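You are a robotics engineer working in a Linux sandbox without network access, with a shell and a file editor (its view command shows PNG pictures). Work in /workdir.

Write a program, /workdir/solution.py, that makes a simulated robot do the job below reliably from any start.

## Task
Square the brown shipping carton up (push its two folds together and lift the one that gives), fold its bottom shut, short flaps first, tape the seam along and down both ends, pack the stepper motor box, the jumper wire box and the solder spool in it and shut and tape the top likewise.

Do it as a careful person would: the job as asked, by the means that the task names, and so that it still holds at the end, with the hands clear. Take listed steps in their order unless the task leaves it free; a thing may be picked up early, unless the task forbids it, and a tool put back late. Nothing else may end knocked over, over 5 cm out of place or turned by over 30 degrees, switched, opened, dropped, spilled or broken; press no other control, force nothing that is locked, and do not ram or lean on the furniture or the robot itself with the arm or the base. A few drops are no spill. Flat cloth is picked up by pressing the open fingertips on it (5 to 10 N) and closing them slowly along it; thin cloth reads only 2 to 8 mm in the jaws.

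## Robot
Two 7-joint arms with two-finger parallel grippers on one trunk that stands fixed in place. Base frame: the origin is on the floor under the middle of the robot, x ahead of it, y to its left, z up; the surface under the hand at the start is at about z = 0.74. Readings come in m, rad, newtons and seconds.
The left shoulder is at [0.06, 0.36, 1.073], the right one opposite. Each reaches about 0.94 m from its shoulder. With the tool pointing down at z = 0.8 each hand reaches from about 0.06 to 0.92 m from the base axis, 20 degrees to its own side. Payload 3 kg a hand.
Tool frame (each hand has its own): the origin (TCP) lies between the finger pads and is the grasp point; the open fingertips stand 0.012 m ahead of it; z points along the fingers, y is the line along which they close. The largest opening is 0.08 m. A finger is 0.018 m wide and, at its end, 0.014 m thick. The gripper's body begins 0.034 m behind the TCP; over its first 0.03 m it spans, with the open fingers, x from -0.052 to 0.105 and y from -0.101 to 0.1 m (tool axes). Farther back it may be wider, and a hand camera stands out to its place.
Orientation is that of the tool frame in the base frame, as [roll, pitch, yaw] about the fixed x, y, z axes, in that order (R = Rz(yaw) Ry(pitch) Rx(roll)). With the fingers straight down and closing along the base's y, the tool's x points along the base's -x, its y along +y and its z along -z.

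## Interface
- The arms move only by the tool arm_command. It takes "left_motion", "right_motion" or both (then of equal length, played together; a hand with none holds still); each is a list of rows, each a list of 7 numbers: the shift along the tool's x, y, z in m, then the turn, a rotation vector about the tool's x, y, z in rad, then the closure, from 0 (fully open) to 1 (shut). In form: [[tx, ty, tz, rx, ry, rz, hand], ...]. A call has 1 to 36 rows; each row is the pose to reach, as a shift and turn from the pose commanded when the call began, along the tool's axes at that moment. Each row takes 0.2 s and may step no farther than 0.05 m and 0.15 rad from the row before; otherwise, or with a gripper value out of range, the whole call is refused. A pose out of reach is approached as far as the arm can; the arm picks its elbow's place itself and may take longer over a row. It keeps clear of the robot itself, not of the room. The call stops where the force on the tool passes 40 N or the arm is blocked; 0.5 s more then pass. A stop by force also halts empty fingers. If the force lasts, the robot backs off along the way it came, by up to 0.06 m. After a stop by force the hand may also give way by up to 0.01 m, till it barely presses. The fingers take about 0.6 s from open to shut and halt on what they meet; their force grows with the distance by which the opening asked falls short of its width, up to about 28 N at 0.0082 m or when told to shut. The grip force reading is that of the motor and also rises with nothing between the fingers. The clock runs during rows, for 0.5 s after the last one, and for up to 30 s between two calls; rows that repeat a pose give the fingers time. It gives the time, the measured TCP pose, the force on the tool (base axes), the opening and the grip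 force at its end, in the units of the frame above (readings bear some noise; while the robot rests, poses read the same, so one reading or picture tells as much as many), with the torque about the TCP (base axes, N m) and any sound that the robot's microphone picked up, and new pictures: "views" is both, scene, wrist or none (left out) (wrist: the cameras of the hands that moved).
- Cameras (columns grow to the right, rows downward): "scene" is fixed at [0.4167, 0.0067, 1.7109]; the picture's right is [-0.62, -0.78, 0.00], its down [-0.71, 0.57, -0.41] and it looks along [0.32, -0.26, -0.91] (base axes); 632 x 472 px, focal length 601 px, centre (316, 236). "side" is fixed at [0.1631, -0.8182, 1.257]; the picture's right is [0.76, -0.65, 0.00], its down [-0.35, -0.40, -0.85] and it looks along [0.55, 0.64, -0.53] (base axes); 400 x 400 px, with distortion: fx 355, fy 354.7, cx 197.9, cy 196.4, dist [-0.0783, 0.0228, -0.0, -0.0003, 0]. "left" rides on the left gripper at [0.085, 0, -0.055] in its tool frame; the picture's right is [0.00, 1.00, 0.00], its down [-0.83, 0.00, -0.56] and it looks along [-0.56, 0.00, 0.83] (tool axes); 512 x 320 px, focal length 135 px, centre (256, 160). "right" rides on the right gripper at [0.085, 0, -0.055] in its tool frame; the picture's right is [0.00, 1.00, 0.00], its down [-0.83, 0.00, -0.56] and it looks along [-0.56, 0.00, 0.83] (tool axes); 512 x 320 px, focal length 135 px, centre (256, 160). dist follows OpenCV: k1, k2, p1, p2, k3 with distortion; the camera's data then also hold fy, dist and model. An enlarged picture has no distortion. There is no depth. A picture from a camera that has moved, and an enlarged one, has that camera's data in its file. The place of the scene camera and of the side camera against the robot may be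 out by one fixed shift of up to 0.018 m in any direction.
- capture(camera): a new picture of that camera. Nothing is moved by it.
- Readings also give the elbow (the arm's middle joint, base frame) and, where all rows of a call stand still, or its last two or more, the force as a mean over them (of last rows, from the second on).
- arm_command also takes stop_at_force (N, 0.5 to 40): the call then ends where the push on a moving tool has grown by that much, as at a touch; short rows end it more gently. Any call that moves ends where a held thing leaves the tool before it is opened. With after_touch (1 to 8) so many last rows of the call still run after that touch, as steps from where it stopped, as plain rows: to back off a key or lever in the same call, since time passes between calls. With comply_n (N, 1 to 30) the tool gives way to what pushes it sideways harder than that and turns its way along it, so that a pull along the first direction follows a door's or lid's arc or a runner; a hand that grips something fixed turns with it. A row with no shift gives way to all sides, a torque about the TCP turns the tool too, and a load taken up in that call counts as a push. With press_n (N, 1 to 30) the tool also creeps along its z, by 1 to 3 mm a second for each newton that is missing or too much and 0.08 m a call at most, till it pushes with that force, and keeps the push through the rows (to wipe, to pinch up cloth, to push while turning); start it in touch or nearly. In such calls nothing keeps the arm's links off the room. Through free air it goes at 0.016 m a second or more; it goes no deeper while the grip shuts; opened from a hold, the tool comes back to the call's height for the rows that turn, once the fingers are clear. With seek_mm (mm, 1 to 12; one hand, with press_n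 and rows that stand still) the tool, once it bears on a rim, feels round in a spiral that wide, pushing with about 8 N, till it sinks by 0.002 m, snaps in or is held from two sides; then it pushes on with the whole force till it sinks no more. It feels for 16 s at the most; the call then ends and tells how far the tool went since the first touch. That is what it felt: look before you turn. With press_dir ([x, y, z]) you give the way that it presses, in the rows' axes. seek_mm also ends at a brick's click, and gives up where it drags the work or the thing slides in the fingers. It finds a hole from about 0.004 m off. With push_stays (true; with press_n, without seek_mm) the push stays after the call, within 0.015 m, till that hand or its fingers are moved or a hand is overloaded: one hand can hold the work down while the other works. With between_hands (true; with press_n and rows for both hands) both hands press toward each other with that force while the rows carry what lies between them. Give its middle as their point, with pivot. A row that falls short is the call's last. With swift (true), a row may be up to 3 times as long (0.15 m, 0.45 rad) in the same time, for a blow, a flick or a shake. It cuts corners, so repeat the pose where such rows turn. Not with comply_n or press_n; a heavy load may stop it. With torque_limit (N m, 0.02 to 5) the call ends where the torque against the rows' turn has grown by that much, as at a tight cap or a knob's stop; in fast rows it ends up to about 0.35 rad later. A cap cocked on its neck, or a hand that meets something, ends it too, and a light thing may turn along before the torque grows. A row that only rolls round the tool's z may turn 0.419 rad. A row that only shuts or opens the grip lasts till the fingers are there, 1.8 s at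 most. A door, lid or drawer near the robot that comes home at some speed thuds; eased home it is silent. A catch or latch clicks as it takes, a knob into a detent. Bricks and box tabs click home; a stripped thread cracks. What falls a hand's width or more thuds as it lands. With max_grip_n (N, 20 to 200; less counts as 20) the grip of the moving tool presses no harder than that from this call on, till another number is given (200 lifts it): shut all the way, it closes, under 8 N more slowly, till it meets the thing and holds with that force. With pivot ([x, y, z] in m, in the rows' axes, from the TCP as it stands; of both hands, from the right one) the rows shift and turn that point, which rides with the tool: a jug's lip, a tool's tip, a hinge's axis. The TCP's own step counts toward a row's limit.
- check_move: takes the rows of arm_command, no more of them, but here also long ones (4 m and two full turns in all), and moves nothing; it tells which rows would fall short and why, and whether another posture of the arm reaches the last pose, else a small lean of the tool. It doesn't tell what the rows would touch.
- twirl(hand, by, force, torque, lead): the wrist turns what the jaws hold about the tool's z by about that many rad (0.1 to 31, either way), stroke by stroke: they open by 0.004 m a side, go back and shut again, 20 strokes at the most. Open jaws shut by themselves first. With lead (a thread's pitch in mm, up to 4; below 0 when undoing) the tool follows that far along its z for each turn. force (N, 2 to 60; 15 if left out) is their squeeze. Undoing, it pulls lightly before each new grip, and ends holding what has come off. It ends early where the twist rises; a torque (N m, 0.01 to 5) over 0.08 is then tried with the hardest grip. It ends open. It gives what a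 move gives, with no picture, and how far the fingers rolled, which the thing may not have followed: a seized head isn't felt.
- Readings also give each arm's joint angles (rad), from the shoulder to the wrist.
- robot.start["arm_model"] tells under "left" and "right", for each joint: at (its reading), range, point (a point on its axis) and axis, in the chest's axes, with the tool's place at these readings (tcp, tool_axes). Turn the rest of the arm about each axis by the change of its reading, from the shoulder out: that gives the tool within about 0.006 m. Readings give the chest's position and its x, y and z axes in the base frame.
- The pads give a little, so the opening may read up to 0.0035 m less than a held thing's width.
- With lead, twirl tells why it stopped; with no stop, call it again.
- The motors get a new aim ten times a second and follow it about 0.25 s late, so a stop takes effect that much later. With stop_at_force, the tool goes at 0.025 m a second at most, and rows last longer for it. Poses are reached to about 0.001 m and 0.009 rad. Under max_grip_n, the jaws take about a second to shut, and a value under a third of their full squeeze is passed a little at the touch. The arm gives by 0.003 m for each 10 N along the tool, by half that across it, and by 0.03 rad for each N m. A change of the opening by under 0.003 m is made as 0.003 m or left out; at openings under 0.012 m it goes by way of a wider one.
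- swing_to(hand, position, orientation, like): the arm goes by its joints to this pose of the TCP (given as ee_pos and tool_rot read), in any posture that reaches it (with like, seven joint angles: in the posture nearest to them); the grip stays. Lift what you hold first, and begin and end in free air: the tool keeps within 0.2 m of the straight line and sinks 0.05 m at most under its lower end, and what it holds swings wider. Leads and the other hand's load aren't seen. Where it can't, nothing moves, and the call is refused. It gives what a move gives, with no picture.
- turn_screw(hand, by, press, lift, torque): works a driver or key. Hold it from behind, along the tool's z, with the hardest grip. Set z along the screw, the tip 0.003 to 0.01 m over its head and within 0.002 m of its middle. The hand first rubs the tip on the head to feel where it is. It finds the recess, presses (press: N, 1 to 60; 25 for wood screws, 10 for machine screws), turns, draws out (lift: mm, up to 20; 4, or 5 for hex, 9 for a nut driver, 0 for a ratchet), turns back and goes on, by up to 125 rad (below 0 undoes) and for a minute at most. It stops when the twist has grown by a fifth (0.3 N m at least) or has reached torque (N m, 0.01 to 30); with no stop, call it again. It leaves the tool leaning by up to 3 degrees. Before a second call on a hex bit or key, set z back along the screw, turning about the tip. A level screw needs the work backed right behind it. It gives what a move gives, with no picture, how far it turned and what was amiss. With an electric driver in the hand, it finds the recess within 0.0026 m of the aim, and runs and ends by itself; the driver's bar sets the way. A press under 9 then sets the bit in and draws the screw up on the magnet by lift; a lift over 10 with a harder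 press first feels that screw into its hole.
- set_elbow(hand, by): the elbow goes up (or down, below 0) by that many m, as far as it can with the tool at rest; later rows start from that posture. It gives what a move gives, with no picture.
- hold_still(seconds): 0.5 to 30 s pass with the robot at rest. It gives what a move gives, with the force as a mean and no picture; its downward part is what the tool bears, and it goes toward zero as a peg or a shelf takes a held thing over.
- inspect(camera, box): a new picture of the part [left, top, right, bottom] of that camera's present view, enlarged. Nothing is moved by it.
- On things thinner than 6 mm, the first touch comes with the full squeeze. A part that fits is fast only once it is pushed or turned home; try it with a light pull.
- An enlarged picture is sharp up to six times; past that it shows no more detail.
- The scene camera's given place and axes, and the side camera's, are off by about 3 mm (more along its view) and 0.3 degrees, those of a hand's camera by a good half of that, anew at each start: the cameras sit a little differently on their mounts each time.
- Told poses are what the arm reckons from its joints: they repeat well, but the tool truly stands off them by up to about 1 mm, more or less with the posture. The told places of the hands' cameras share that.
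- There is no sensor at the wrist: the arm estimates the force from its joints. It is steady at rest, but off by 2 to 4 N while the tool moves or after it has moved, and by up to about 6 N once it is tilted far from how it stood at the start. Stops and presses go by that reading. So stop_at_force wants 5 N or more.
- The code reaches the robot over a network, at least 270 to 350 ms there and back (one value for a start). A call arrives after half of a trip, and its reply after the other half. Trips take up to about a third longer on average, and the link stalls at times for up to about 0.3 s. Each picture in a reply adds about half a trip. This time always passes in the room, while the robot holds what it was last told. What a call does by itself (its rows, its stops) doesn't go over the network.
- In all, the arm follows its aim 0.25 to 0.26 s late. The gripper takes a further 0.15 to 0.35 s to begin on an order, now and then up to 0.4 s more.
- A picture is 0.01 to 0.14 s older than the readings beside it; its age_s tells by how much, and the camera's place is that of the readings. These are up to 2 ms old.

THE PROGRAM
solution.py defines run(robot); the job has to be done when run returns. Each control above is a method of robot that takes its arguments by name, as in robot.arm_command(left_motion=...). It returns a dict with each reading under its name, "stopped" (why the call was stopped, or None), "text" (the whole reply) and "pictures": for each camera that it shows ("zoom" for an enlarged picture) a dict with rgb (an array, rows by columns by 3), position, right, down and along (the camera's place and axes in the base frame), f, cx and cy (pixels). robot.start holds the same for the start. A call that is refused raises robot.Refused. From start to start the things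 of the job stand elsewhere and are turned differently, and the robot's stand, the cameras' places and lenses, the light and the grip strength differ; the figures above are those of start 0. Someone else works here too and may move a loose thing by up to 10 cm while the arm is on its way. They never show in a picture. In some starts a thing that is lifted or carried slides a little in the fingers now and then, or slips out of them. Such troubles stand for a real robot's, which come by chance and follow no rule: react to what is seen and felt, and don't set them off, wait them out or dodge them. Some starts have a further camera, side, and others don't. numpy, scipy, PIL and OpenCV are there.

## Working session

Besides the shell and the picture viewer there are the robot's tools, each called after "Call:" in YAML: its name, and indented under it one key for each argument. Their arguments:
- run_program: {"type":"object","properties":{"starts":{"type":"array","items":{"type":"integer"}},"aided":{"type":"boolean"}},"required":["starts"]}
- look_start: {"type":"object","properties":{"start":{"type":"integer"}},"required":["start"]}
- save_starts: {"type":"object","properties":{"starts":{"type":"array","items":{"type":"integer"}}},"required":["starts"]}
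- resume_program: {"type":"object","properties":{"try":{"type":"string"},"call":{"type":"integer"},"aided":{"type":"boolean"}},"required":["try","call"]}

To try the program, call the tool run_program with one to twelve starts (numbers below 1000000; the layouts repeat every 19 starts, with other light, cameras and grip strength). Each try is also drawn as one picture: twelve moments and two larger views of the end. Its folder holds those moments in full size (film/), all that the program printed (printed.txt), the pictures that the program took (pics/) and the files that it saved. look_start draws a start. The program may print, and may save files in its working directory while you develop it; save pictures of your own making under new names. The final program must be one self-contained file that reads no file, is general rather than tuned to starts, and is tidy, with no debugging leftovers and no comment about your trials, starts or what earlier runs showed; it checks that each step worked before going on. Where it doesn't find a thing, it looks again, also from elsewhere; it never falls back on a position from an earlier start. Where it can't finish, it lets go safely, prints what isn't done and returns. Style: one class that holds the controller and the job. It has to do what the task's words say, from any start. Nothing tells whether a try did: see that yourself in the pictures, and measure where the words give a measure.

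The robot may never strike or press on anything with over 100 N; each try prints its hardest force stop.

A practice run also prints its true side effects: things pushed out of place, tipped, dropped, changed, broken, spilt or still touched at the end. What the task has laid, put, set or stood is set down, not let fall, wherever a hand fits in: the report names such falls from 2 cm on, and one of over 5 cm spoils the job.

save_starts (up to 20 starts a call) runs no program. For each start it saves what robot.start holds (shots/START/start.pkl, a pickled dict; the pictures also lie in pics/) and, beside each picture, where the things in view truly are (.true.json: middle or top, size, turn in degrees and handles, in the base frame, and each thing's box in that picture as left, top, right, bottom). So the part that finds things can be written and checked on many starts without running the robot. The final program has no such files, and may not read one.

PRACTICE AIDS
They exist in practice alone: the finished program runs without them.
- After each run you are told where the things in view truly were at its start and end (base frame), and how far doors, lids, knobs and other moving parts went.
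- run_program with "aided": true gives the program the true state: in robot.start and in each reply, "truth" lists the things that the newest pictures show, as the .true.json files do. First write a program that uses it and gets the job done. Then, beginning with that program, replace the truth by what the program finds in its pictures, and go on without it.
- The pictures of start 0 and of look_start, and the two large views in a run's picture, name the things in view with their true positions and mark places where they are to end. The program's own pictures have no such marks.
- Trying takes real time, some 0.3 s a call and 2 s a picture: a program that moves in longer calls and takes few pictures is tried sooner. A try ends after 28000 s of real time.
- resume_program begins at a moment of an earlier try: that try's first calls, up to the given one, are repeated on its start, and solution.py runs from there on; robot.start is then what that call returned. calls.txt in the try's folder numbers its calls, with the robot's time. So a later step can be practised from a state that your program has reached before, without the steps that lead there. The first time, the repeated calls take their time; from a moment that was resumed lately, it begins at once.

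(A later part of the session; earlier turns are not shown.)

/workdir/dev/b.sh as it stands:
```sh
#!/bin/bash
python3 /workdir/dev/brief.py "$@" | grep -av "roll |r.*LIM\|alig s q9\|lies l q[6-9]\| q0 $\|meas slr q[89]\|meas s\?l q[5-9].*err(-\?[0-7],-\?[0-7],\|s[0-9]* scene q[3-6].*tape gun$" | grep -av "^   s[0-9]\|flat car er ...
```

Call:
run_program:
  starts: [45,51,53,54,55,56,57,39]
  aided: true

```text
start 45: the program ran to its end; ended at 797 s after 450 calls; force stops 0; side effects: none; picture: runs/081_start45/film.png
truly, at the start (base frame, m): stepper motor box middle [0.702, 0.068, 0.764], turned -51.0 degrees; brown shipping carton inside top [0.697, -0.068, 0.818], turned -153.0 degrees; jumper wire box middle [0.709, 0.192, 0.755], turned 134.0 degrees; solder spool middle [0.86, 0.143, 0.755], turned 130.0 degrees; brown shipping carton back top flap middle [0.623, -0.255, 0.751], turned to 0.0 degrees (shut 90.0, open 0.0); brown shipping carton back wall middle [0.583, -0.176, 0.751], turned to 178.0 degrees (shut 90.0, open 0.0); brown shipping carton back bottom flap middle [0.543, -0.096, 0.751], turned to 0.0 degrees (shut 90.0, open 0.0); brown shipping carton right bottom flap middle [0.514, -0.116, 0.744], turned to -0.0 degrees (shut 90.0, open 0.0); brown shipping carton front top flap middle [0.757, -0.187, 0.742], turned to 0.0 degrees (shut 90.0, open 0.0); brown shipping carton left top flap middle [0.787, -0.168, 0.748], turned to 0.0 degrees (shut 90.0, open 0.0); brown shipping carton left wall middle [0.748, -0.092, 0.748], turned to 2.0 degrees (shut 90.0, open 0.0); brown shipping carton front bottom flap middle [0.677, -0.029, 0.742], turned to 0.0 degrees (shut 90.0, open 0.0); brown shipping carton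 left bottom flap middle [0.71, -0.016, 0.748], turned to 0.0 degrees (shut 90.0, open 0.0); red tape gun middle [0.739, -0.514, 0.769], turned 13.0 degrees; purple resistor block middle [0.662, 0.518, 0.765], turned -90.0 degrees; leaflet middle [0.969, -0.171, 0.873], turned -93.0 degrees
truly, at the end (base frame, m): brown shipping carton middle [0.544, 0.03, 0.792], turned 21.0 degrees; stepper motor box middle [0.586, -0.066, 0.797], turned 22.0 degrees; brown shipping carton inside top [0.572, -0.042, 0.748], turned 21.0 degrees; jumper wire box middle [0.575, -0.031, 0.758], turned 22.0 degrees; solder spool middle [0.566, -0.009, 0.788], turned -84.0 degrees; brown shipping carton left top flap middle [0.506, -0.066, 0.837], turned to 92.6 degrees (shut 90.0, open 0.0); brown shipping carton front top flap middle [0.558, -0.006, 0.843], turned to 90.4 degrees (shut 90.0, open 0.0); brown shipping carton back top flap middle [0.592, -0.075, 0.843], turned to 90.4 degrees (shut 90.0, open 0.0); brown shipping carton left wall middle [0.471, -0.081, 0.792], turned to 87.5 degrees (shut 90.0, open 0.0); brown shipping carton back wall middle [0.606, -0.111, 0.792], turned to 92.5 degrees (shut 90.0, open 0.0); brown shipping carton right top flap middle [0.645, -0.015, 0.834], turned to 97.3 degrees (shut 90.0, open 0.0); brown shipping carton left bottom flap middle [0.506, -0.066, 0.749], turned to 95.3 degrees (shut 90.0, open 0.0); brown shipping carton front bottom flap middle [0.558, -0.006, 0.742], turned to 90.0 degrees (shut 90.0, open 0.0); brown shipping carton right wall middle [0.679, 0.0, 0.792], turned to 87.5 degrees (shut 90.0, open 0.0); brown shipping carton back bottom flap middle [0.592, -0.075, 0.742], turned to 90.0 degrees (shut 90.0, open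 0.0)
truly, parts that move: brown shipping carton back top flap turns from 90 (shut) to 0 (open) degrees: 0 at the start, -108.8 to 90.5 on the way, 90.4 at the end; brown shipping carton back wall turns from 90 (shut) to 0 (open) degrees: 178 at the start, 49.3 to 178 on the way, 92.5 at the end; brown shipping carton back bottom flap turns from 90 (shut) to 0 (open) degrees: 0 at the start, 0 to 90.3 on the way, 90 at the end; brown shipping carton right bottom flap turns from 90 (shut) to 0 (open) degrees: -0 at the start, -0.2 to 152.9 on the way, 89.7 at the end; brown shipping carton front top flap turns from 90 (shut) to 0 (open) degrees: 0 at the start, -110.1 to 90.4 on the way, 90.4 at the end; brown shipping carton left top flap turns from 90 (shut) to 0 (open) degrees: 0 at the start, 0 to 155.8 on the way, 92.6 at the end; brown shipping carton left wall turns from 90 (shut) to 0 (open) degrees: 2 at the start, 2 to 130.7 on the way, 87.5 at the end; brown shipping carton front bottom flap turns from 90 (shut) to 0 (open) degrees: 0 at the start, 0 to 90.5 on the way, 90 at the end

start 51: the program ran to its end; ended at 586 s after 330 calls; force stops 0; side effects: none; picture: runs/081_start51/film.png
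truly, at the start (base frame, m): stepper motor box middle [0.535, 0.171, 0.764], turned -141.0 degrees; brown shipping carton inside top [0.508, -0.042, 0.818], turned -147.0 degrees; jumper wire box middle [0.862, 0.075, 0.755], turned 3.0 degrees; solder spool middle [0.669, 0.208, 0.755], turned 8.0 degrees; brown shipping carton left top flap middle [0.607, -0.132, 0.748], turned to 0.0 degrees (shut 90.0, open 0.0); brown shipping carton front top flap middle [0.58, -0.154, 0.742], turned to 0.0 degrees (shut 90.0, open 0.0); purple resistor block middle [0.662, 0.468, 0.765], turned -90.0 degrees; brown shipping carton back top flap middle [0.453, -0.235, 0.751], turned to 0.0 degrees (shut 90.0, open 0.0); brown shipping carton left wall middle [0.561, -0.061, 0.748], turned to 2.0 degrees (shut 90.0, open 0.0); brown shipping carton back wall middle [0.405, -0.16, 0.751], turned to 178.0 degrees (shut 90.0, open 0.0); blue resistor block middle [0.732, 0.468, 0.765], turned -90.0 degrees; transistor block middle [0.662, 0.52, 0.766], turned -90.0 degrees; brown shipping carton left bottom flap middle [0.516, 0.011, 0.748], turned to 0.0 degrees (shut 90.0, open 0.0); brown shipping carton front bottom flap middle [0.484, -0.005, 0.742], turned to 0.0 degrees (shut 90.0, open 0.0); brown shipping carton back bottom flap middle [0.358, -0.085, 0.751], turned to 0.0 degrees (shut 90.0, open 0.0); block holder middle [0.697, 0.52, 0.748], turned -90.0 degrees
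truly, at the end (base frame, m): brown shipping carton middle [0.555, 0.036, 0.866], turned -157.0 degrees; stepper motor box middle [0.739, 0.068, 0.764], turned 135.0 degrees; brown shipping carton inside top [0.585, -0.034, 0.911], turned -157.0 degrees; jumper wire box middle [0.777, 0.199, 0.755], turned -90.0 degrees; solder spool middle [0.669, 0.208, 0.755], turned 8.0 degrees; red tape gun middle [0.593, -0.518, 0.769], turned 6.0 degrees; brown shipping carton front bottom flap middle [0.57, 0.001, 0.917], turned to 90.3 degrees (shut 90.0, open 0.0); brown shipping carton left bottom flap middle [0.649, -0.005, 0.913], turned to 90.3 degrees (shut 90.0, open 0.0); brown shipping carton right bottom flap middle [0.514, -0.066, 0.908], turned to 98.2 degrees (shut 90.0, open 0.0); brown shipping carton front top flap middle [0.555, 0.036, 0.778], turned to 0.6 degrees (shut 90.0, open 0.0); brown shipping carton back bottom flap middle [0.594, -0.072, 0.917], turned to 90.2 degrees (shut 90.0, open 0.0); brown shipping carton right wall middle [0.479, -0.079, 0.866], turned to 87.4 degrees (shut 90.0, open 0.0); brown shipping carton left wall middle [0.685, 0.008, 0.866], turned to 87.4 degrees (shut 90.0, open 0.0); brown shipping carton back wall middle [0.609, -0.107, 0.866], turned to 92.6 degrees (shut 90.0, open 0.0); brown shipping carton back top flap middle [0.608, -0.107, 0.778], turned to 1.5 degrees (shut 90.0, open 0.0); purple resistor block middle [0.662, 0.468, 0.765], turned -90.0 degrees
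truly, parts that move: brown shipping carton left top flap turns from 90 (shut) to 0 (open) degrees: 0 at the start, 0 to 0 on the way, 0 at the end; brown shipping carton front top flap turns from 90 (shut) to 0 (open) degrees: 0 at the start, 0 to 1.6 on the way, 0.6 at the end; brown shipping carton back top flap turns from 90 (shut) to 0 (open) degrees: 0 at the start, 0 to 1.7 on the way, 1.5 at the end; brown shipping carton left wall turns from 90 (shut) to 0 (open) degrees: 2 at the start, 2 to 131.9 on the way, 87.4 at the end; brown shipping carton back wall turns from 90 (shut) to 0 (open) degrees: 178 at the start, 48.1 to 178 on the way, 92.6 at the end; brown shipping carton left bottom flap turns from 90 (shut) to 0 (open) degrees: 0 at the start, 0 to 151.1 on the way, 90.3 at the end; brown shipping carton front bottom flap turns from 90 (shut) to 0 (open) degrees: 0 at the start, 0 to 90.3 on the way, 90.3 at the end; brown shipping carton back bottom flap turns from 90 (shut) to 0 (open) degrees: 0 at the start, 0 to 90.5 on the way, 90.2 at the end

start 53: the program ran to its end; ended at 829 s after 481 calls; force stops 0; side effects: none; picture: runs/081_start53/film.png
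truly, at the start (base frame, m): brown shipping carton middle [0.542, -0.203, 0.742], turned -74.0 degrees; stepper motor box middle [0.635, 0.159, 0.764], turned -79.0 degrees; brown shipping carton inside top [0.499, -0.215, 0.818], turned -74.0 degrees; jumper wire box middle [0.645, 0.018, 0.755], turned -30.0 degrees; solder spool middle [0.536, 0.078, 0.755], turned 81.0 degrees; brown shipping carton back wall middle [0.583, -0.348, 0.751], turned to 178.0 degrees (shut 90.0, open 0.0); brown shipping carton back top flap middle [0.668, -0.324, 0.751], turned to 0.0 degrees (shut 90.0, open 0.0); brown shipping carton back bottom flap middle [0.497, -0.372, 0.751], turned to 0.0 degrees (shut 90.0, open 0.0); brown shipping carton front top flap middle [0.628, -0.179, 0.742], turned to 0.0 degrees (shut 90.0, open 0.0); brown shipping carton left wall middle [0.533, -0.169, 0.748], turned to 2.0 degrees (shut 90.0, open 0.0); brown shipping carton left top flap middle [0.614, -0.147, 0.748], turned to 0.0 degrees (shut 90.0, open 0.0); brown shipping carton front bottom flap middle [0.457, -0.227, 0.742], turned to 0.0 degrees (shut 90.0, open 0.0); brown shipping carton left bottom flap middle [0.451, -0.192, 0.748], turned to 0.0 degrees (shut 90.0, open 0.0); purple resistor block middle [0.612, 0.468, 0.765], turned -90.0 degrees; red tape gun middle [0.66, -0.563, 0.769], turned -12.0 degrees; blue resistor block middle [0.682, 0.468, 0.765], turned -90.0 degrees
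truly, at the end (base frame, m): brown shipping carton middle [0.55, 0.033, 0.792], turned 23.0 degrees; stepper motor box middle [0.599, -0.057, 0.797], turned -66.0 degrees; brown shipping carton inside top [0.58, -0.038, 0.748], turned 23.0 degrees; jumper wire box middle [0.585, -0.029, 0.758], turned 23.0 degrees; solder spool middle [0.574, -0.004, 0.788], turned 74.0 degrees; brown shipping carton front top flap middle [0.565, -0.002, 0.843], turned to 90.4 degrees (shut 90.0, open 0.0); brown shipping carton left top flap middle [0.515, -0.064, 0.837], turned to 92.6 degrees (shut 90.0, open 0.0); brown shipping carton left wall middle [0.48, -0.08, 0.792], turned to 87.4 degrees (shut 90.0, open 0.0); brown shipping carton back top flap middle [0.601, -0.071, 0.843], turned to 90.5 degrees (shut 90.0, open 0.0); brown shipping carton back wall middle [0.616, -0.106, 0.792], turned to 92.6 degrees (shut 90.0, open 0.0); brown shipping carton right top flap middle [0.652, -0.009, 0.834], turned to 98.2 degrees (shut 90.0, open 0.0); purple resistor block middle [0.612, 0.468, 0.765], turned -90.0 degrees; brown shipping carton left bottom flap middle [0.515, -0.064, 0.745], turned to 89.7 degrees (shut 90.0, open 0.0); brown shipping carton front bottom flap middle [0.565, -0.002, 0.742], turned to 90.0 degrees (shut 90.0, open 0.0); transistor block middle [0.612, 0.52, 0.766], turned -90.0 degrees; brown shipping carton right wall middle [0.686, 0.007, 0.792], turned to 87.4 degrees (shut 90.0, open 0.0)
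truly, parts that move: brown shipping carton back wall turns from 90 (shut) to 0 (open) degrees: 178 at the start, 49.4 to 178 on the way, 92.6 at the end; brown shipping carton back top flap turns from 90 (shut) to 0 (open) degrees: 0 at the start, -110 to 90.5 on the way, 90.5 at the end; brown shipping carton back bottom flap turns from 90 (shut) to 0 (open) degrees: 0 at the start, -0.6 to 90.5 on the way, 90 at the end; brown shipping carton front top flap turns from 90 (shut) to 0 (open) degrees: 0 at the start, -110.1 to 90.4 on the way, 90.4 at the end; brown shipping carton left wall turns from 90 (shut) to 0 (open) degrees: 2 at the start, 2 to 130.6 on the way, 87.4 at the end; brown shipping carton left top flap turns from 90 (shut) to 0 (open) degrees: 0 at the start, 0 to 155.4 on the way, 92.6 at the end; brown shipping carton front bottom flap turns from 90 (shut) to 0 (open) degrees: 0 at the start, -1 to 90.4 on the way, 90 at the end; brown shipping carton left bottom flap turns from 90 (shut) to 0 (open) degrees: 0 at the start, -0.1 to 150.1 on the way, 89.7 at the end

start 54: the program ran to its end; ended at 267 s after 138 calls; force stops 0; side effects: none; picture: runs/081_start54/film.png
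truly, at the start (base frame, m): brown shipping carton middle [0.681, -0.16, 0.742], turned -80.0 degrees; stepper motor box middle [0.925, 0.18, 0.764], turned 6.0 degrees; brown shipping carton inside top [0.637, -0.168, 0.818], turned -80.0 degrees; jumper wire box middle [0.548, 0.119, 0.755], turned -176.0 degrees; solder spool middle [0.813, 0.147, 0.755], turned 143.0 degrees; brown shipping carton front bottom flap middle [0.594, -0.176, 0.742], turned to 0.0 degrees (shut 90.0, open 0.0); brown shipping carton back bottom flap middle [0.62, -0.324, 0.751], turned to 0.0 degrees (shut 90.0, open 0.0); brown shipping carton left bottom flap middle [0.591, -0.141, 0.748], turned to 0.0 degrees (shut 90.0, open 0.0); brown shipping carton back wall middle [0.708, -0.308, 0.751], turned to 178.0 degrees (shut 90.0, open 0.0); brown shipping carton left wall middle [0.675, -0.126, 0.748], turned to 2.0 degrees (shut 90.0, open 0.0); brown shipping carton front top flap middle [0.769, -0.145, 0.742], turned to 0.0 degrees (shut 90.0, open 0.0); brown shipping carton back top flap middle [0.795, -0.292, 0.751], turned to 0.0 degrees (shut 90.0, open 0.0); brown shipping carton left top flap middle [0.758, -0.111, 0.748], turned to 0.0 degrees (shut 90.0, open 0.0); purple resistor block middle [0.712, 0.468, 0.765], turned -90.0 degrees; blue resistor block middle [0.782, 0.468, 0.765], turned -90.0 degrees; transistor block middle [0.712, 0.52, 0.766], turned -90.0 degrees
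truly, at the end (base frame, m): brown shipping carton middle [0.681, -0.16, 0.742], turned -80.0 degrees; stepper motor box middle [0.925, 0.18, 0.764], turned 6.0 degrees; brown shipping carton inside top [0.637, -0.168, 0.818], turned -80.0 degrees; jumper wire box middle [0.803, 0.21, 0.755], turned 75.0 degrees; solder spool middle [0.691, 0.21, 0.755], turned 162.0 degrees; purple resistor block middle [0.712, 0.468, 0.765], turned -90.0 degrees; blue resistor block middle [0.782, 0.468, 0.765], turned -90.0 degrees; brown shipping carton back bottom flap middle [0.62, -0.324, 0.751], turned to 0.0 degrees (shut 90.0, open 0.0); transistor block middle [0.712, 0.52, 0.766], turned -90.0 degrees; capacitor block middle [0.782, 0.52, 0.766], turned -90.0 degrees; block holder middle [0.747, 0.52, 0.748], turned -90.0 degrees; brown shipping carton back wall middle [0.708, -0.308, 0.751], turned to 178.0 degrees (shut 90.0, open 0.0); brown shipping carton left top flap middle [0.758, -0.111, 0.748], turned to 0.0 degrees (shut 90.0, open 0.0); brown shipping carton left wall middle [0.675, -0.126, 0.748], turned to 2.0 degrees (shut 90.0, open 0.0); brown shipping carton front bottom flap middle [0.594, -0.176, 0.742], turned to 0.0 degrees (shut 90.0, open 0.0)
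truly, parts that move: brown shipping carton front bottom flap turns from 90 (shut) to 0 (open) degrees: 0 at the start, 0 to 0 on the way, 0 at the end; brown shipping carton back bottom flap turns from 90 (shut) to 0 (open) degrees: 0 at the start, 0 to 0 on the way, 0 at the end; brown shipping carton left bottom flap turns from 90 (shut) to 0 (open) degrees: 0 at the start, 0 to 0 on the way, 0 at the end; brown shipping carton back wall turns from 90 (shut) to 0 (open) degrees: 178 at the start, 178 to 178 on the way, 178 at the end; brown shipping carton left wall turns from 90 (shut) to 0 (open) degrees: 2 at the start, 2 to 2 on the way, 2 at the end; brown shipping carton front top flap turns from 90 (shut) to 0 (open) degrees: 0 at the start, 0 to 0 on the way, 0 at the end; brown shipping carton back top flap turns from 90 (shut) to 0 (open) degrees: 0 at the start, 0 to 0 on the way, 0 at the end; brown shipping carton left top flap turns from 90 (shut) to 0 (open) degrees: 0 at the start, 0 to 0 on the way, 0 at the end

start 55: the program ran to its end; ended at 1096 s after 594 calls; force stops 0; side effects: none; picture: runs/081_start55/film.png
truly, at the start (base frame, m): stepper motor box middle [0.527, -0.049, 0.764], turned 114.0 degrees; brown shipping carton inside top [0.615, -0.199, 0.818], turned 171.0 degrees; jumper wire box middle [0.681, 0.1, 0.755], turned 141.0 degrees; solder spool middle [0.484, 0.15, 0.755], turned -101.0 degrees; brown shipping carton left top flap middle [0.628, -0.332, 0.748], turned to 0.0 degrees (shut 90.0, open 0.0); brown shipping carton front top flap middle [0.593, -0.33, 0.742], turned to 0.0 degrees (shut 90.0, open 0.0); brown shipping carton left wall middle [0.642, -0.248, 0.748], turned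 to 2.0 degrees (shut 90.0, open 0.0); brown shipping carton back top flap middle [0.445, -0.306, 0.751], turned to 0.0 degrees (shut 90.0, open 0.0); brown shipping carton back wall middle [0.459, -0.218, 0.751], turned to 178.0 degrees (shut 90.0, open 0.0); brown shipping carton left bottom flap middle [0.656, -0.165, 0.748], turned to 0.0 degrees (shut 90.0, open 0.0); brown shipping carton front bottom flap middle [0.622, -0.155, 0.742], turned to 0.0 degrees (shut 90.0, open 0.0); brown shipping carton back bottom flap middle [0.474, -0.131, 0.751], turned to 0.0 degrees (shut 90.0, open 0.0); purple resistor block middle [0.612, 0.468, 0.765], turned -90.0 degrees; red tape gun middle [0.697, -0.571, 0.769], turned 12.0 degrees; brown shipping carton right bottom flap middle [0.438, -0.129, 0.744], turned to -0.0 degrees (shut 90.0, open 0.0); blue resistor block middle [0.682, 0.468, 0.765], turned -90.0 degrees
truly, at the end (base frame, m): brown shipping carton middle [0.548, 0.033, 0.792], turned 21.0 degrees; stepper motor box middle [0.592, -0.06, 0.797], turned 112.0 degrees; brown shipping carton inside top [0.576, -0.038, 0.748], turned 21.0 degrees; jumper wire box middle [0.579, -0.028, 0.758], turned -159.0 degrees; solder spool middle [0.569, -0.002, 0.788], turned -105.0 degrees; brown shipping carton front top flap middle [0.562, -0.002, 0.843], turned to 90.3 degrees (shut 90.0, open 0.0); brown shipping carton left top flap middle [0.51, -0.062, 0.838], turned to 91.3 degrees (shut 90.0, open 0.0); brown shipping carton back top flap middle [0.596, -0.072, 0.843], turned to 90.4 degrees (shut 90.0, open 0.0); brown shipping carton left wall middle [0.475, -0.077, 0.792], turned to 87.4 degrees (shut 90.0, open 0.0); brown shipping carton back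 wall middle [0.61, -0.108, 0.792], turned to 92.6 degrees (shut 90.0, open 0.0); brown shipping carton right top flap middle [0.649, -0.012, 0.834], turned to 98.2 degrees (shut 90.0, open 0.0); purple resistor block middle [0.612, 0.468, 0.765], turned -90.0 degrees; brown shipping carton left bottom flap middle [0.51, -0.062, 0.746], turned to 90.0 degrees (shut 90.0, open 0.0); brown shipping carton front bottom flap middle [0.562, -0.002, 0.742], turned to 90.0 degrees (shut 90.0, open 0.0); transistor block middle [0.612, 0.52, 0.766], turned -90.0 degrees; brown shipping carton right wall middle [0.683, 0.003, 0.792], turned to 87.4 degrees (shut 90.0, open 0.0)
truly, parts that move: brown shipping carton left top flap turns from 90 (shut) to 0 (open) degrees: 0 at the start, 0 to 153.6 on the way, 91.3 at the end; brown shipping carton front top flap turns from 90 (shut) to 0 (open) degrees: 0 at the start, -110.1 to 90.4 on the way, 90.3 at the end; brown shipping carton left wall turns from 90 (shut) to 0 (open) degrees: 2 at the start, 2 to 130.8 on the way, 87.4 at the end; brown shipping carton back top flap turns from 90 (shut) to 0 (open) degrees: 0 at the start, -109.3 to 90.4 on the way, 90.4 at the end; brown shipping carton back wall turns from 90 (shut) to 0 (open) degrees: 178 at the start, 49.2 to 178 on the way, 92.6 at the end; brown shipping carton left bottom flap turns from 90 (shut) to 0 (open) degrees: 0 at the start, 0 to 156.3 on the way, 90 at the end; brown shipping carton front bottom flap turns from 90 (shut) to 0 (open) degrees: 0 at the start, -0.8 to 90.4 on the way, 90 at the end; brown shipping carton back bottom flap turns from 90 (shut) to 0 (open) degrees: 0 at the start, -0.8 to 90.4 on the way, 90 at the end

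start 56: the program ran to its end; ended at 866 s after 481 calls; force stops 0; side effects: none; picture: runs/081_start56/film.png
truly, at the start (base frame, m): brown shipping carton middle [0.525, -0.254, 0.742], turned -110.0 degrees; stepper motor box middle [0.562, 0.021, 0.764], turned 120.0 degrees; brown shipping carton inside top [0.483, -0.238, 0.818], turned -110.0 degrees; jumper wire box middle [0.696, -0.115, 0.755], turned -89.0 degrees; solder spool middle [0.684, 0.006, 0.755], turned 174.0 degrees; brown shipping carton back top flap middle [0.557, -0.425, 0.751], turned to 0.0 degrees (shut 90.0, open 0.0); brown shipping carton back wall middle [0.474, -0.394, 0.751], turned to 178.0 degrees (shut 90.0, open 0.0); brown shipping carton back bottom flap middle [0.39, -0.364, 0.751], turned to 0.0 degrees (shut 90.0, open 0.0); brown shipping carton right bottom flap middle [0.382, -0.398, 0.744], turned to -0.0 degrees (shut 90.0, open 0.0); brown shipping carton front top flap middle [0.609, -0.284, 0.742], turned to 0.0 degrees (shut 90.0, open 0.0); brown shipping carton left top flap middle [0.617, -0.25, 0.748], turned to 0.0 degrees (shut 90.0, open 0.0); brown shipping carton left wall middle [0.537, -0.221, 0.748], turned to 2.0 degrees (shut 90.0, open 0.0); red tape gun middle [0.609, -0.693, 0.769], turned 24.0 degrees; brown shipping carton front bottom flap middle [0.442, -0.223, 0.742], turned to 0.0 degrees (shut 90.0, open 0.0); brown shipping carton left bottom flap middle [0.458, -0.192, 0.748], turned to 0.0 degrees (shut 90.0, open 0.0); purple resistor block middle [0.612, 0.368, 0.765], turned -90.0 degrees
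truly, at the end (base frame, m): brown shipping carton middle [0.546, 0.028, 0.792], turned 23.0 degrees; stepper motor box middle [0.588, -0.068, 0.797], turned 113.0 degrees; brown shipping carton inside top [0.575, -0.043, 0.748], turned 23.0 degrees; jumper wire box middle [0.574, -0.036, 0.758], turned 24.0 degrees; solder spool middle [0.565, -0.014, 0.788], turned -112.0 degrees; brown shipping carton left top flap middle [0.509, -0.069, 0.837], turned to 93.6 degrees (shut 90.0, open 0.0); brown shipping carton front top flap middle [0.56, -0.007, 0.843], turned to 90.4 degrees (shut 90.0, open 0.0); purple resistor block middle [0.612, 0.368, 0.765], turned -90.0 degrees; brown shipping carton back top flap middle [0.596, -0.076, 0.843], turned to 90.4 degrees (shut 90.0, open 0.0); brown shipping carton left wall middle [0.475, -0.085, 0.792], turned to 87.5 degrees (shut 90.0, open 0.0); transistor block middle [0.612, 0.42, 0.766], turned -90.0 degrees; brown shipping carton back wall middle [0.61, -0.112, 0.792], turned to 92.5 degrees (shut 90.0, open 0.0); blue resistor block middle [0.682, 0.368, 0.765], turned -90.0 degrees; brown shipping carton right top flap middle [0.647, -0.015, 0.835], turned to 96.8 degrees (shut 90.0, open 0.0); block holder middle [0.647, 0.42, 0.748], turned -90.0 degrees; capacitor block middle [0.682, 0.42, 0.766], turned -90.0 degrees
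truly, parts that move: brown shipping carton back top flap turns from 90 (shut) to 0 (open) degrees: 0 at the start, -109.7 to 90.5 on the way, 90.4 at the end; brown shipping carton back wall turns from 90 (shut) to 0 (open) degrees: 178 at the start, 48.7 to 178 on the way, 92.5 at the end; brown shipping carton back bottom flap turns from 90 (shut) to 0 (open) degrees: 0 at the start, 0 to 90.5 on the way, 90 at the end; brown shipping carton right bottom flap turns from 90 (shut) to 0 (open) degrees: -0 at the start, -0 to 147 on the way, 89.7 at the end; brown shipping carton front top flap turns from 90 (shut) to 0 (open) degrees: 0 at the start, -110.5 to 90.4 on the way, 90.4 at the end; brown shipping carton left top flap turns from 90 (shut) to 0 (open) degrees: 0 at the start, 0 to 157.2 on the way, 93.6 at the end; brown shipping carton left wall turns from 90 (shut) to 0 (open) degrees: 2 at the start, 2 to 131.3 on the way, 87.5 at the end; brown shipping carton front bottom flap turns from 90 (shut) to 0 (open) degrees: 0 at the start, 0 to 90.6 on the way, 90 at the end

start 57: the program ran to its end; ended at 785 s after 434 calls; force stops 0; side effects: none; picture: runs/081_start57/film.png
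truly, at the start (base frame, m): stepper motor box middle [0.596, -0.104, 0.764], turned 104.0 degrees; brown shipping carton inside top [0.626, -0.296, 0.818], turned -155.0 degrees; jumper wire box middle [0.719, 0.111, 0.755], turned -30.0 degrees; solder spool middle [0.747, -0.013, 0.755], turned 143.0 degrees; brown shipping carton right bottom flap middle [0.441, -0.337, 0.744], turned to -0.0 degrees (shut 90.0, open 0.0); brown shipping carton back bottom flap middle [0.471, -0.318, 0.751], turned to 0.0 degrees (shut 90.0, open 0.0); brown shipping carton back wall middle [0.508, -0.399, 0.751], turned to 178.0 degrees (shut 90.0, open 0.0); brown shipping carton back top flap middle [0.545, -0.48, 0.751], turned to 0.0 degrees (shut 90.0, open 0.0); brown shipping carton front bottom flap middle [0.607, -0.256, 0.742], turned to 0.0 degrees (shut 90.0, open 0.0); brown shipping carton left bottom flap middle [0.641, -0.245, 0.748], turned to 0.0 degrees (shut 90.0, open 0.0); brown shipping carton left wall middle [0.676, -0.322, 0.748], turned to 2.0 degrees (shut 90.0, open 0.0); brown shipping carton front top flap middle [0.681, -0.417, 0.742], turned to 0.0 degrees (shut 90.0, open 0.0); brown shipping carton left top flap middle [0.712, -0.399, 0.748], turned to 0.0 degrees (shut 90.0, open 0.0); purple resistor block middle [0.662, 0.368, 0.765], turned -90.0 degrees
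truly, at the end (base frame, m): brown shipping carton middle [0.548, 0.039, 0.792], turned 21.0 degrees; stepper motor box middle [0.589, -0.055, 0.797], turned 22.0 degrees; brown shipping carton inside top [0.575, -0.033, 0.748], turned 21.0 degrees; jumper wire box middle [0.576, -0.021, 0.758], turned 21.0 degrees; solder spool middle [0.567, 0.0, 0.788], turned -145.0 degrees; brown shipping carton front top flap middle [0.561, 0.003, 0.843], turned to 90.4 degrees (shut 90.0, open 0.0); brown shipping carton left top flap middle [0.509, -0.057, 0.837], turned to 93.2 degrees (shut 90.0, open 0.0); brown shipping carton back top flap middle [0.595, -0.067, 0.843], turned to 90.4 degrees (shut 90.0, open 0.0); brown shipping carton left wall middle [0.474, -0.072, 0.792], turned to 87.5 degrees (shut 90.0, open 0.0); purple resistor block middle [0.662, 0.368, 0.765], turned -90.0 degrees; brown shipping carton back wall middle [0.609, -0.102, 0.792], turned to 92.5 degrees (shut 90.0, open 0.0); brown shipping carton right top flap middle [0.648, -0.007, 0.835], turned to 96.7 degrees (shut 90.0, open 0.0); transistor block middle [0.662, 0.42, 0.766], turned -90.0 degrees; brown shipping carton front bottom flap middle [0.561, 0.003, 0.742], turned to 90.0 degrees (shut 90.0, open 0.0); blue resistor block middle [0.732, 0.368, 0.765], turned -90.0 degrees; brown shipping carton left bottom flap middle [0.509, -0.057, 0.746], turned to 89.9 degrees (shut 90.0, open 0.0)
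truly, parts that move: brown shipping carton right bottom flap turns from 90 (shut) to 0 (open) degrees: -0 at the start, -0 to 161.2 on the way, 92.9 at the end; brown shipping carton back bottom flap turns from 90 (shut) to 0 (open) degrees: 0 at the start, 0 to 90.5 on the way, 90 at the end; brown shipping carton back wall turns from 90 (shut) to 0 (open) degrees: 178 at the start, 49.2 to 178 on the way, 92.5 at the end; brown shipping carton back top flap turns from 90 (shut) to 0 (open) degrees: 0 at the start, -109.4 to 90.5 on the way, 90.4 at the end; brown shipping carton front bottom flap turns from 90 (shut) to 0 (open) degrees: 0 at the start, 0 to 90.4 on the way, 90 at the end; brown shipping carton left bottom flap turns from 90 (shut) to 0 (open) degrees: 0 at the start, 0 to 155.9 on the way, 89.9 at the end; brown shipping carton left wall turns from 90 (shut) to 0 (open) degrees: 2 at the start, 2 to 130.8 on the way, 87.5 at the end; brown shipping carton front top flap turns from 90 (shut) to 0 (open) degrees: 0 at the start, -110.6 to 90.4 on the way, 90.4 at the end

start 39: the program ran to its end; ended at 800 s after 446 calls; force stops 0; side effects: none; picture: runs/081_start39/film.png
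truly, at the start (base frame, m): stepper motor box middle [0.751, -0.094, 0.764], turned 139.0 degrees; brown shipping carton inside top [0.529, -0.103, 0.818], turned 160.0 degrees; jumper wire box middle [0.696, 0.024, 0.755], turned 73.0 degrees; solder spool middle [0.505, 0.133, 0.755], turned -120.0 degrees; brown shipping carton left top flap middle [0.518, -0.237, 0.748], turned to 0.0 degrees (shut 90.0, open 0.0); brown shipping carton front top flap middle [0.484, -0.229, 0.742], turned to 0.0 degrees (shut 90.0, open 0.0); brown shipping carton left wall middle [0.547, -0.157, 0.748], turned to 2.0 degrees (shut 90.0, open 0.0); brown shipping carton left bottom flap middle [0.575, -0.077, 0.748], turned to 0.0 degrees (shut 90.0, open 0.0); brown shipping carton front bottom flap middle [0.543, -0.061, 0.742], turned to 0.0 degrees (shut 90.0, open 0.0); brown shipping carton back top flap middle [0.343, -0.178, 0.751], turned to 0.0 degrees (shut 90.0, open 0.0); brown shipping carton back wall middle [0.372, -0.095, 0.751], turned to 178.0 degrees (shut 90.0, open 0.0); brown shipping carton right top flap middle [0.311, -0.163, 0.744], turned to -0.0 degrees (shut 90.0, open 0.0); brown shipping carton right wall middle [0.339, -0.083, 0.744], turned to 2.0 degrees (shut 90.0, open 0.0); red tape gun middle [0.636, -0.584, 0.769], turned 12.0 degrees; brown shipping carton back bottom flap middle [0.402, -0.011, 0.751], turned to 0.0 degrees (shut 90.0, open 0.0); purple resistor block middle [0.612, 0.468, 0.765], turned -90.0 degrees
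truly, at the end (base frame, m): brown shipping carton middle [0.549, 0.031, 0.792], turned 22.0 degrees; stepper motor box middle [0.591, -0.065, 0.797], turned -157.0 degrees; brown shipping carton inside top [0.578, -0.04, 0.748], turned 22.0 degrees; jumper wire box middle [0.579, -0.033, 0.758], turned -157.0 degrees; solder spool middle [0.567, -0.008, 0.788], turned -122.0 degrees; brown shipping carton front top flap middle [0.563, -0.004, 0.843], turned to 90.4 degrees (shut 90.0, open 0.0); brown shipping carton left top flap middle [0.512, -0.065, 0.836], turned to 94.6 degrees (shut 90.0, open 0.0); brown shipping carton back top flap middle [0.599, -0.073, 0.843], turned to 90.4 degrees (shut 90.0, open 0.0); brown shipping carton left wall middle [0.478, -0.081, 0.792], turned to 87.4 degrees (shut 90.0, open 0.0); brown shipping carton back wall middle [0.613, -0.108, 0.792], turned to 92.6 degrees (shut 90.0, open 0.0); brown shipping carton right top flap middle [0.65, -0.012, 0.836], turned to 95.3 degrees (shut 90.0, open 0.0); purple resistor block middle [0.612, 0.468, 0.765], turned -90.0 degrees; brown shipping carton left bottom flap middle [0.512, -0.065, 0.747], turned to 92.2 degrees (shut 90.0, open 0.0); brown shipping carton front bottom flap middle [0.563, -0.004, 0.742], turned to 90.0 degrees (shut 90.0, open 0.0); transistor block middle [0.612, 0.52, 0.766], turned -90.0 degrees; blue resistor block middle [0.682, 0.468, 0.765], turned -90.0 degrees
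truly, parts that move: brown shipping carton left top flap turns from 90 (shut) to 0 (open) degrees: 0 at the start, 0 to 158.9 on the way, 94.6 at the end; brown shipping carton front top flap turns from 90 (shut) to 0 (open) degrees: 0 at the start, -110.2 to 90.4 on the way, 90.4 at the end; brown shipping carton left wall turns from 90 (shut) to 0 (open) degrees: 2 at the start, 2 to 132.1 on the way, 87.4 at the end; brown shipping carton left bottom flap turns from 90 (shut) to 0 (open) degrees: 0 at the start, 0 to 159.8 on the way, 92.2 at the end; brown shipping carton front bottom flap turns from 90 (shut) to 0 (open) degrees: 0 at the start, 0 to 90.5 on the way, 90 at the end; brown shipping carton back top flap turns from 90 (shut) to 0 (open) degrees: 0 at the start, -110.3 to 90.5 on the way, 90.4 at the end; brown shipping carton back wall turns from 90 (shut) to 0 (open) degrees: 178 at the start, 47.9 to 178 on the way, 92.6 at the end; brown shipping carton right top flap turns from 90 (shut) to 0 (open) degrees: -0 at the start, -0.1 to 159.9 on the way, 95.3 at the end
```

```bash
cd /workdir && sed -i 's/| cut -c1-170/| grep -av "^   s[0-9]\\|flat car err(-\\?[0-7],-\\?[0-7],\\|meas sr q8.*,0,0,0) d[0-9]* tape gun err(-\\?[0-8],-\\?[0-8],-\\?[01]\\.[0-9])$\\|^  #.*held thing left" | cut -c1-150/' dev/b.sh && dev/b.sh 081
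```

```text
##### 081_start39
[0]@6 t4
== DONE 446
##### 081_start45
[0]@6 t4
!! (stopped in row 5 (right hand): the held thing left the tool; the commanded pose is now the measured one).
!! the tape does not take hold.
== DONE 450
##### 081_start51
[0]@6 t4
   m57 take l q56 (0.535,0.173,129) d1 stepper  err(-0,2,-0.1)
!! the stepper motor box has been moved.
   m69 take l q62 (0.535,0.173,129) d1 stepper  err(-0,2,-0.0)
!! (stopped in row 13 (left hand): the held thing left the tool; the commanded pose is now the measured one).
   m84 meas l q0 (0.602,0.317,-81) d159 stepper  err(-129,254,-133.8) [1]@140 t233 [2]@159 t261 [3]@177 t294 [4]@195 t328 [5]@212 t354
!! (stopped in row 13 (right hand): the held thing left the tool; the commanded pose is now the measured one).
   m251 meas sr q0 (1.532,-0.725,-27,270,23,0) d731 tape gun err(906,-292,170.4) tilt176 dz6
   m256 meas sr q71 (0.633,-0.411,165,180,0,0) d2 tape gun err(-3,-4,2.3) tilt176 dz6
   m258 conf r q36 (0.632,-0.410,165,180,0,0) d2 tape gun err(-4,1,2.1) tilt176 dz6
!! the thing has been moved.
   m263 meas sr q70 (0.632,-0.416,165,180,0,0) d5 tape gun err(-4,-5,2.1) tilt176 dz6
   m265 conf r q33 (0.632,-0.414,165,180,0,0) d2 tape gun err(-4,-1,2.7) tilt176 dz6
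!! the thing has been moved.
   m270 meas sr q72 (0.633,-0.421,164,180,0,0) d5 tape gun err(-3,-3,2.2) tilt175 dz6
   m272 conf r q38 (0.632,-0.419,164,180,0,0) d2 tape gun err(-5,-2,2.5) tilt176 dz6
!! the thing has been moved.
   m277 meas sr q72 (0.634,-0.424,163,180,0,0) d3 tape gun err(-3,-3,2.0) tilt175 dz6
   m279 conf r q40 (0.632,-0.424,163,180,0,0) d2 tape gun err(-4,-2,2.0) tilt176 dz6
!! the thing has been moved.
   m284 meas sr q71 (0.634,-0.427,162,180,0,0) d3 tape gun err(-2,-2,1.8) tilt175 dz6
   m286 conf r q41 (0.633,-0.427,162,180,0,0) d2 tape gun err(-5,-2,2.6) tilt176 dz6
!! the thing has been moved.
   m291 meas sr q71 (0.634,-0.433,162,180,0,0) d6 tape gun err(-4,-5,2.6) tilt176 dz6
   m293 conf r q43 (0.633,-0.431,162,180,0,0) d2 tape gun err(-6,-3,3.2) tilt176 dz6
!! the thing has been moved.
   m298 meas sr q72 (0.634,-0.436,162,180,0,0) d4 tape gun err(-3,-5,2.4) tilt176 dz6
   m300 conf r q65 (0.631,-0.438,162,180,0,0) d3 tape gun err(-6,-4,2.4) tilt176 dz6
!! (stopped in row 7 (right hand): the held thing left the tool; the commanded pose is now the measured one).
   m308 meas sr q72 (0.619,-0.452,164,180,0,0) d22 tape gun err(-3,-4,2.3) tilt176 dz6
   m310 conf r q65 (0.618,-0.452,164,180,0,0) d1 tape gun err(-4,-3,2.3) tilt175 dz6
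!! (stopped in row 3 (right hand): the held thing left the tool; the commanded pose is now the measured one).
RuntimeError: it failed again and again
##### 081_start53
[0]@6 t4
   m83 meas l q10 (0.751,0.047,134) d1 stepper  err(-1,4,-0.6)
   m84 meas l q48 (0.809,0.200,-3) d8 stepper  err(57,157,-138.1)
   m104 meas l q42 (0.751,0.046,134) d4 stepper  err(-1,3,-1.1)
   m108 meas l q44 (0.751,0.046,134) d4 stepper  err(-1,3,-1.0)
   m109 meas l q49 (0.808,0.200,357) d1 stepper  err(56,157,-138.0)
   m131 meas l q22 (0.751,0.047,134) d4 stepper  err(-1,4,-1.1)
   m135 meas l q22 (0.751,0.047,134) d5 stepper  err(-1,4,-0.7)
   m136 meas l q48 (0.808,0.200,357) d1 stepper  err(56,157,-137.8)
   m248 meas r q89 (0.695,-0.562,-13,0,0,0) d6 tape gun err(2,-5,-1.0)
   m343 find l q89 (0.587,-0.031,291,0) d6 jumper w err(5,-0,0.1) [9]@343 t570
   m375 take l q17 (0.705,0.082,71) d62 stepper  err(-24,-28,-66.6)
!! the stepper motor box has been moved.
   m384 meas sl q0 (0.730,0.037,135) d26 stepper  err(1,-73,-2.9)
== DONE 481
##### 081_start54
[0]@6 t6
!! (stopped in row 18 (left hand): the held thing left the tool; the commanded pose is now the measured one).
   m58 meas l q0 (0.686,0.056,241) d150 jumper w err(-117,-154,-104.0)
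  #65 t117 reach_in |l e[0,0,0] F[0,-1,-1] LIM q[-0.39,1.49,1.12,1.01,-0.88,0.5,-3.65] |r e[0,0,0] F[1,-2,1]
!! (a pose is out of reach).
  #67 t120 slide_item |l e[0,0,0] F[0,0,0] LIM q[-0.37,1.73,1.33,0.87,-1.17,0.55,-3.65] left hand out of reach (row 9: joint 2, 7 at its end (1 is at 
  #68 t123 back_off |l e[0,-1,0] F[-1,0,-2] LIM q[-0.45,1.52,1.26,1.05,-1.09,0.58,-3.53] |r e[0,0,0] F[1,-1,0]
  #78 t143 reach_in |l e[0,0,0] F[1,-2,-2] LIM q[-0.39,1.49,1.12,1.01,-0.87,0.5,-3.65] |r e[0,0,0] F[1,-1,0]
!! (a pose is out of reach).
  #80 t146 slide_item |l e[0,0,0] F[1,0,-1] LIM q[-0.38,1.73,1.33,0.88,-1.19,0.55,-3.63] left hand out of reach (row 9: joint 2, 7 at its end (1 is at
  #81 t149 back_off |l e[0,0,0] F[-1,-2,0] LIM q[-0.45,1.51,1.26,1.05,-1.09,0.58,-3.53] |r e[0,0,0] F[1,0,0]
  #91 t172 reach_in |l e[0,0,0] F[-1,-1,-1] LIM q[-0.39,1.49,1.11,1.01,-0.88,0.49,-3.64] |r e[0,0,0] F[1,-2,1]
!! (a pose is out of reach).
  #93 t175 slide_item |l e[0,0,0] F[0,-2,0] LIM q[-0.38,1.74,1.33,0.88,-1.18,0.55,-3.65] left hand out of reach (row 9: joint 2, 7 at its end (1 is at
  #94 t178 back_off |l e[0,0,0] F[1,-2,0] LIM q[-0.45,1.51,1.26,1.04,-1.08,0.58,-3.53] |r e[0,0,0] F[1,-2,2]
  #104 t200 reach_in |l e[0,0,-1] F[2,-2,0] LIM q[-0.39,1.49,1.11,1.01,-0.87,0.49,-3.64] |r e[0,1,0] F[-1,-1,1]
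!! (a pose is out of reach).
  #106 t203 slide_item |l e[0,0,0] F[0,-1,0] LIM q[-0.37,1.73,1.32,0.87,-1.18,0.54,-3.64] left hand out of reach (row 9: joint 2, 7 at its end (1 is a
  #107 t206 back_off |l e[0,0,0] F[0,-2,-1] LIM q[-0.45,1.52,1.26,1.05,-1.09,0.58,-3.53] |r e[0,1,0] F[0,0,2]
  #117 t228 reach_in |l e[0,0,-1] F[1,-1,-1] LIM q[-0.39,1.49,1.11,1.01,-0.88,0.49,-3.64] |r e[0,-1,0] F[0,-1,1]
!! (a pose is out of reach).
  #119 t231 slide_item |l e[0,0,0] F[-1,-2,-2] LIM q[-0.37,1.72,1.31,0.88,-1.17,0.54,-3.64] left hand out of reach (row 9: joint 2, 7 at its end (1 is
  #120 t234 back_off |l e[0,1,0] F[0,-3,0] LIM q[-0.45,1.51,1.26,1.05,-1.09,0.58,-3.53] |r e[0,-1,0] F[1,-1,0]
  #130 t257 reach_in |l e[0,0,1] F[1,-1,-2] LIM q[-0.39,1.49,1.11,1.01,-0.88,0.49,-3.64] |r e[0,-1,0] F[-1,-2,0]
   m131 conf l q66 (0.922,0.179,276) d5 stepper  err(-3,-1,0.4)
!! (a pose is out of reach).
  #132 t260 slide_item |l e[0,0,0] F[0,0,-1] LIM q[-0.38,1.73,1.32,0.88,-1.17,0.54,-3.65] left hand out of reach (row 9: joint 2, 7 at its end (1 is a
  #133 t263 back_off |l e[1,0,-1] F[2,-1,-2] LIM q[-0.45,1.52,1.27,1.04,-1.09,0.59,-3.53] |r e[0,-1,0] F[0,-1,0]
  # 135 REFUSED swing_to it found no way there; nothing moved
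st(), orientation=angles.tolist(), like=like)
Refused: it found no way there; nothing moved
##### 081_start55
[0]@6 t4
!! (stopped in row 36 (right hand): the held thing left the tool; the commanded pose is now the measured one).
   m240 meas sr q0 (0.830,-0.620,-45,270,-25,0) d123 tape gun err(236,-81,-107.8) tilt176 dz6
   m245 meas sr q85 (0.631,-0.522,61,180,0,0) d3 tape gun err(5,7,-2.1) tilt175 dz6
   m247 conf r q81 (0.627,-0.531,61,180,0,0) d10 tape gun err(-1,-1,-1.7) tilt176 dz6
!! (stopped in row 15 (right hand): the held thing left the tool; the commanded pose is now the measured one).
   m255 meas sr q82 (0.619,-0.517,49,180,0,0) d13 tape gun err(3,6,-1.3) tilt175 dz6
   m257 conf r q83 (0.616,-0.525,49,180,0,0) d9 tape gun err(0,-2,-1.3) tilt176 dz6
  #277 t502 go_home |r e[0,0,0] F[1,-2,-2] LIM q[-0.89,-0.4,0.71,2.5,0.3,0.97,-3.63]
   m280 meas sr q86 (0.599,-0.494,4,0,0,0) d7 tape gun err(7,0,-0.8) [6]@295 t530 [7]@324 t577 [8]@340 t602
!! (stopped in row 6 (right hand): the held thing left the tool; the commanded pose is now the measured one).
   m464 meas sr q0 (0.824,-0.605,-39,270,-25,0) d110 tape gun err(250,-121,-93.0) tilt176 dz6
   m469 meas sr q83 (0.614,-0.476,52,180,0,0) d1 tape gun err(3,6,-1.9) tilt176 dz6
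   m471 conf r q81 (0.612,-0.485,52,180,0,0) d9 tape gun err(1,-3,-1.9) tilt176 dz6
  #491 t871 go_home |r e[0,0,-1] F[0,-1,-3] LIM q[-0.89,-0.4,0.7,2.5,0.3,0.97,-3.63]
!! (stopped in row 10 (right hand): the held thing left the tool; the commanded pose is now the measured one).
   m516 meas sr q0 (1.014,-0.591,-11,0,0,0) d433 tape gun
   m523 conf r q69 (0.822,-0.160,200,270,-25,0) d3 tape gun err(18,7,-2.2) tilt90 dz-69
  #542 t979 go_home |r e[0,-1,0] F[1,0,-1] LIM q[-0.9,-0.41,0.72,2.5,0.32,0.97,-3.63]
!! (stopped in row 33 (right hand): the held thing left the tool; the commanded pose is now the measured one).
== DONE 594
##### 081_start56
[0]@6 t4
   m40 alig s q37 (0.491,-0.325,70) d7 flat car err(-8,-1,0.0)
!! (stopped in row 5 (left hand): the held thing left the tool; the commanded pose is now the measured one).
!! the tape does not take hold.
== DONE 481
##### 081_start57
[0]@6 t6
   m311 find l q70 (0.574,-0.014,111,0) d10 jumper w err(-4,10,179.8) [9]@311 t548
== DONE 434
```

```bash
cd /workdir; for s in 45 56; do grep -a -B13 -A1 "does not take hold" runs/081_start$s/log.txt | cut -c1-130; done; sed -n '/m251/,$p' runs/081_start51/log.txt | grep -av "^   [ms]" | tail -22 | cut -c1-130
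```

```text
#387 t645 hold_flaps_s |l e[0,-1,5] F[-1,2,14]
#388 t647 take_gun |r e[0,0,1] F[1,1,-1]
   m389 meas r q89 (0.769,-0.494,13,0,0,0) d7 tape gun err(2,1,-0.4)
#390 t650 take_gun |r e[1,0,1] F[1,0,-1]
#391 t652 seize |r e[0,0,0] F[0,0,-1] gap22.1
#392 t654 take_gun |r e[0,0,-1] F[0,-1,-7] gap22.1
#393 t659 run_tape |r e[0,-1,0] F[1,-2,-8] gap22.1
#394 t663 run_tape |r e[0,1,2] F[2,-1,0] gap22.1
#395 t666 roll |r e[0,-1,0] F[3,-2,-8] gap22.1
#396 t669 roll |r e[0,0,2] F[2,0,-1] gap22.1
#397 t672 roll |r e[0,0,0] F[3,-1,-8] gap22.1
#398 t674 roll |r e[0,0,2] F[2,0,-3] gap22.1
#399 t677 roll |r e[0,0,-1] F[2,-2,-8] gap22.1
!! Starting over, since the tape does not take hold.
#400 t679 roll |r e[-1,1,3] F[2,0,-1] gap22.1
#418 t703 hold_flaps_s |l e[1,-1,6] F[-2,2,13]
#419 t707 take_gun |r e[1,1,0] F[0,0,-3]
   m420 meas r q89 (0.638,-0.672,23,0,0,0) d2 tape gun err(1,-1,-0.2)
#421 t710 take_gun |r e[0,0,0] F[0,0,-1]
#422 t712 seize |r e[0,0,0] F[1,2,-1] gap22.0
#423 t714 take_gun |r e[0,0,0] F[-1,0,-6] gap22.0
#424 t720 run_tape |r e[1,0,0] F[2,3,-6] gap22.0
#425 t724 run_tape |r e[0,1,3] F[0,4,4] gap22.0
#426 t727 roll |r e[0,0,0] F[3,1,-6] gap22.0
#427 t729 roll |r e[-1,1,4] F[0,4,4] gap22.0
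#428 t732 roll |r e[0,0,0] F[3,2,-6] gap22.0
#429 t734 roll |r e[0,0,3] F[2,3,1] gap22.0
#430 t738 roll |r e[0,-1,0] F[3,2,-8] gap22.0
!! Starting over, since the tape does not take hold.
#431 t740 roll |r e[-1,1,4] F[4,3,4] gap22.0
#315 t564 flip_gun |r e[0,0,1] F[0,0,-1] gap22.0
#316 t566 release |r e[0,0,0] F[0,0,-1]
#317 t568 flip_gun |r e[0,0,0] F[-1,0,-1]
#318 t569 go_home |r e[0,0,0] F[0,0,-1]
#319 t571 go_home |r e[1,0,0] F[-1,0,-1]
#322 t574 take_gun |r e[0,-1,0] F[-1,2,0]
#324 t578 take_gun |r e[0,0,0] F[-2,0,1]
#325 t580 seize |r e[0,0,0] F[-1,0,0] gap22.0
#326 t582 take_gun |r e[0,0,-1] F[-2,1,-4] gap22.0
!! Starting over, since a move was cut short (stopped in row 3 (right hand): the held thing left the tool; the commanded pose is n
 File "solution.py", line 1496, in main
    def main(b): b.job()
                 ~~~~~^^
  File "solution.py", line 1483, in job
    s.stage_no = i; s.save(); log(f'== {i} {st[i][0]} @{s.n} t{s.reading["time_s"]:.0f}'); s.see_through(st[i][1])
                                                                                           ~~~~~~~~~~~~~^^^^^^^^^^
  File "solution.py", line 1351, in see_through
    raise RuntimeError('it failed again and again')
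RuntimeError: it failed again and again

#327 t584 put_gun_back |r e[0,0,0] F[-1,0,-1] gap0.0 stopped in row 3 (right hand): the held thing left the tool; the commanded po
   PEEK 330 IG bbf:90 btf:2 bw:93 fbf:90 ftf:1 lbf:90 lw:87 rbf:98 rw:87 stepper :[0.739, 0.068, 0.764] y135.0 c inside:[0.585, -0
```

```bash
cd /workdir && python3 -c "
import cv2,numpy as np
d='runs/081_start51/'
a=np.hstack([cv2.imread(d+f'm{n}.jpg') for n in ('256','258')]); b=np.hstack([cv2.imread(d+'m300.jpg'),cv2.imread(d+'m057.jpg'),cv2.imread('runs/081_start55/m247.jpg')])
cv2.imwrite('tmp/m.png',np.vstack([a,b]))"
```

```text
(no output)
```

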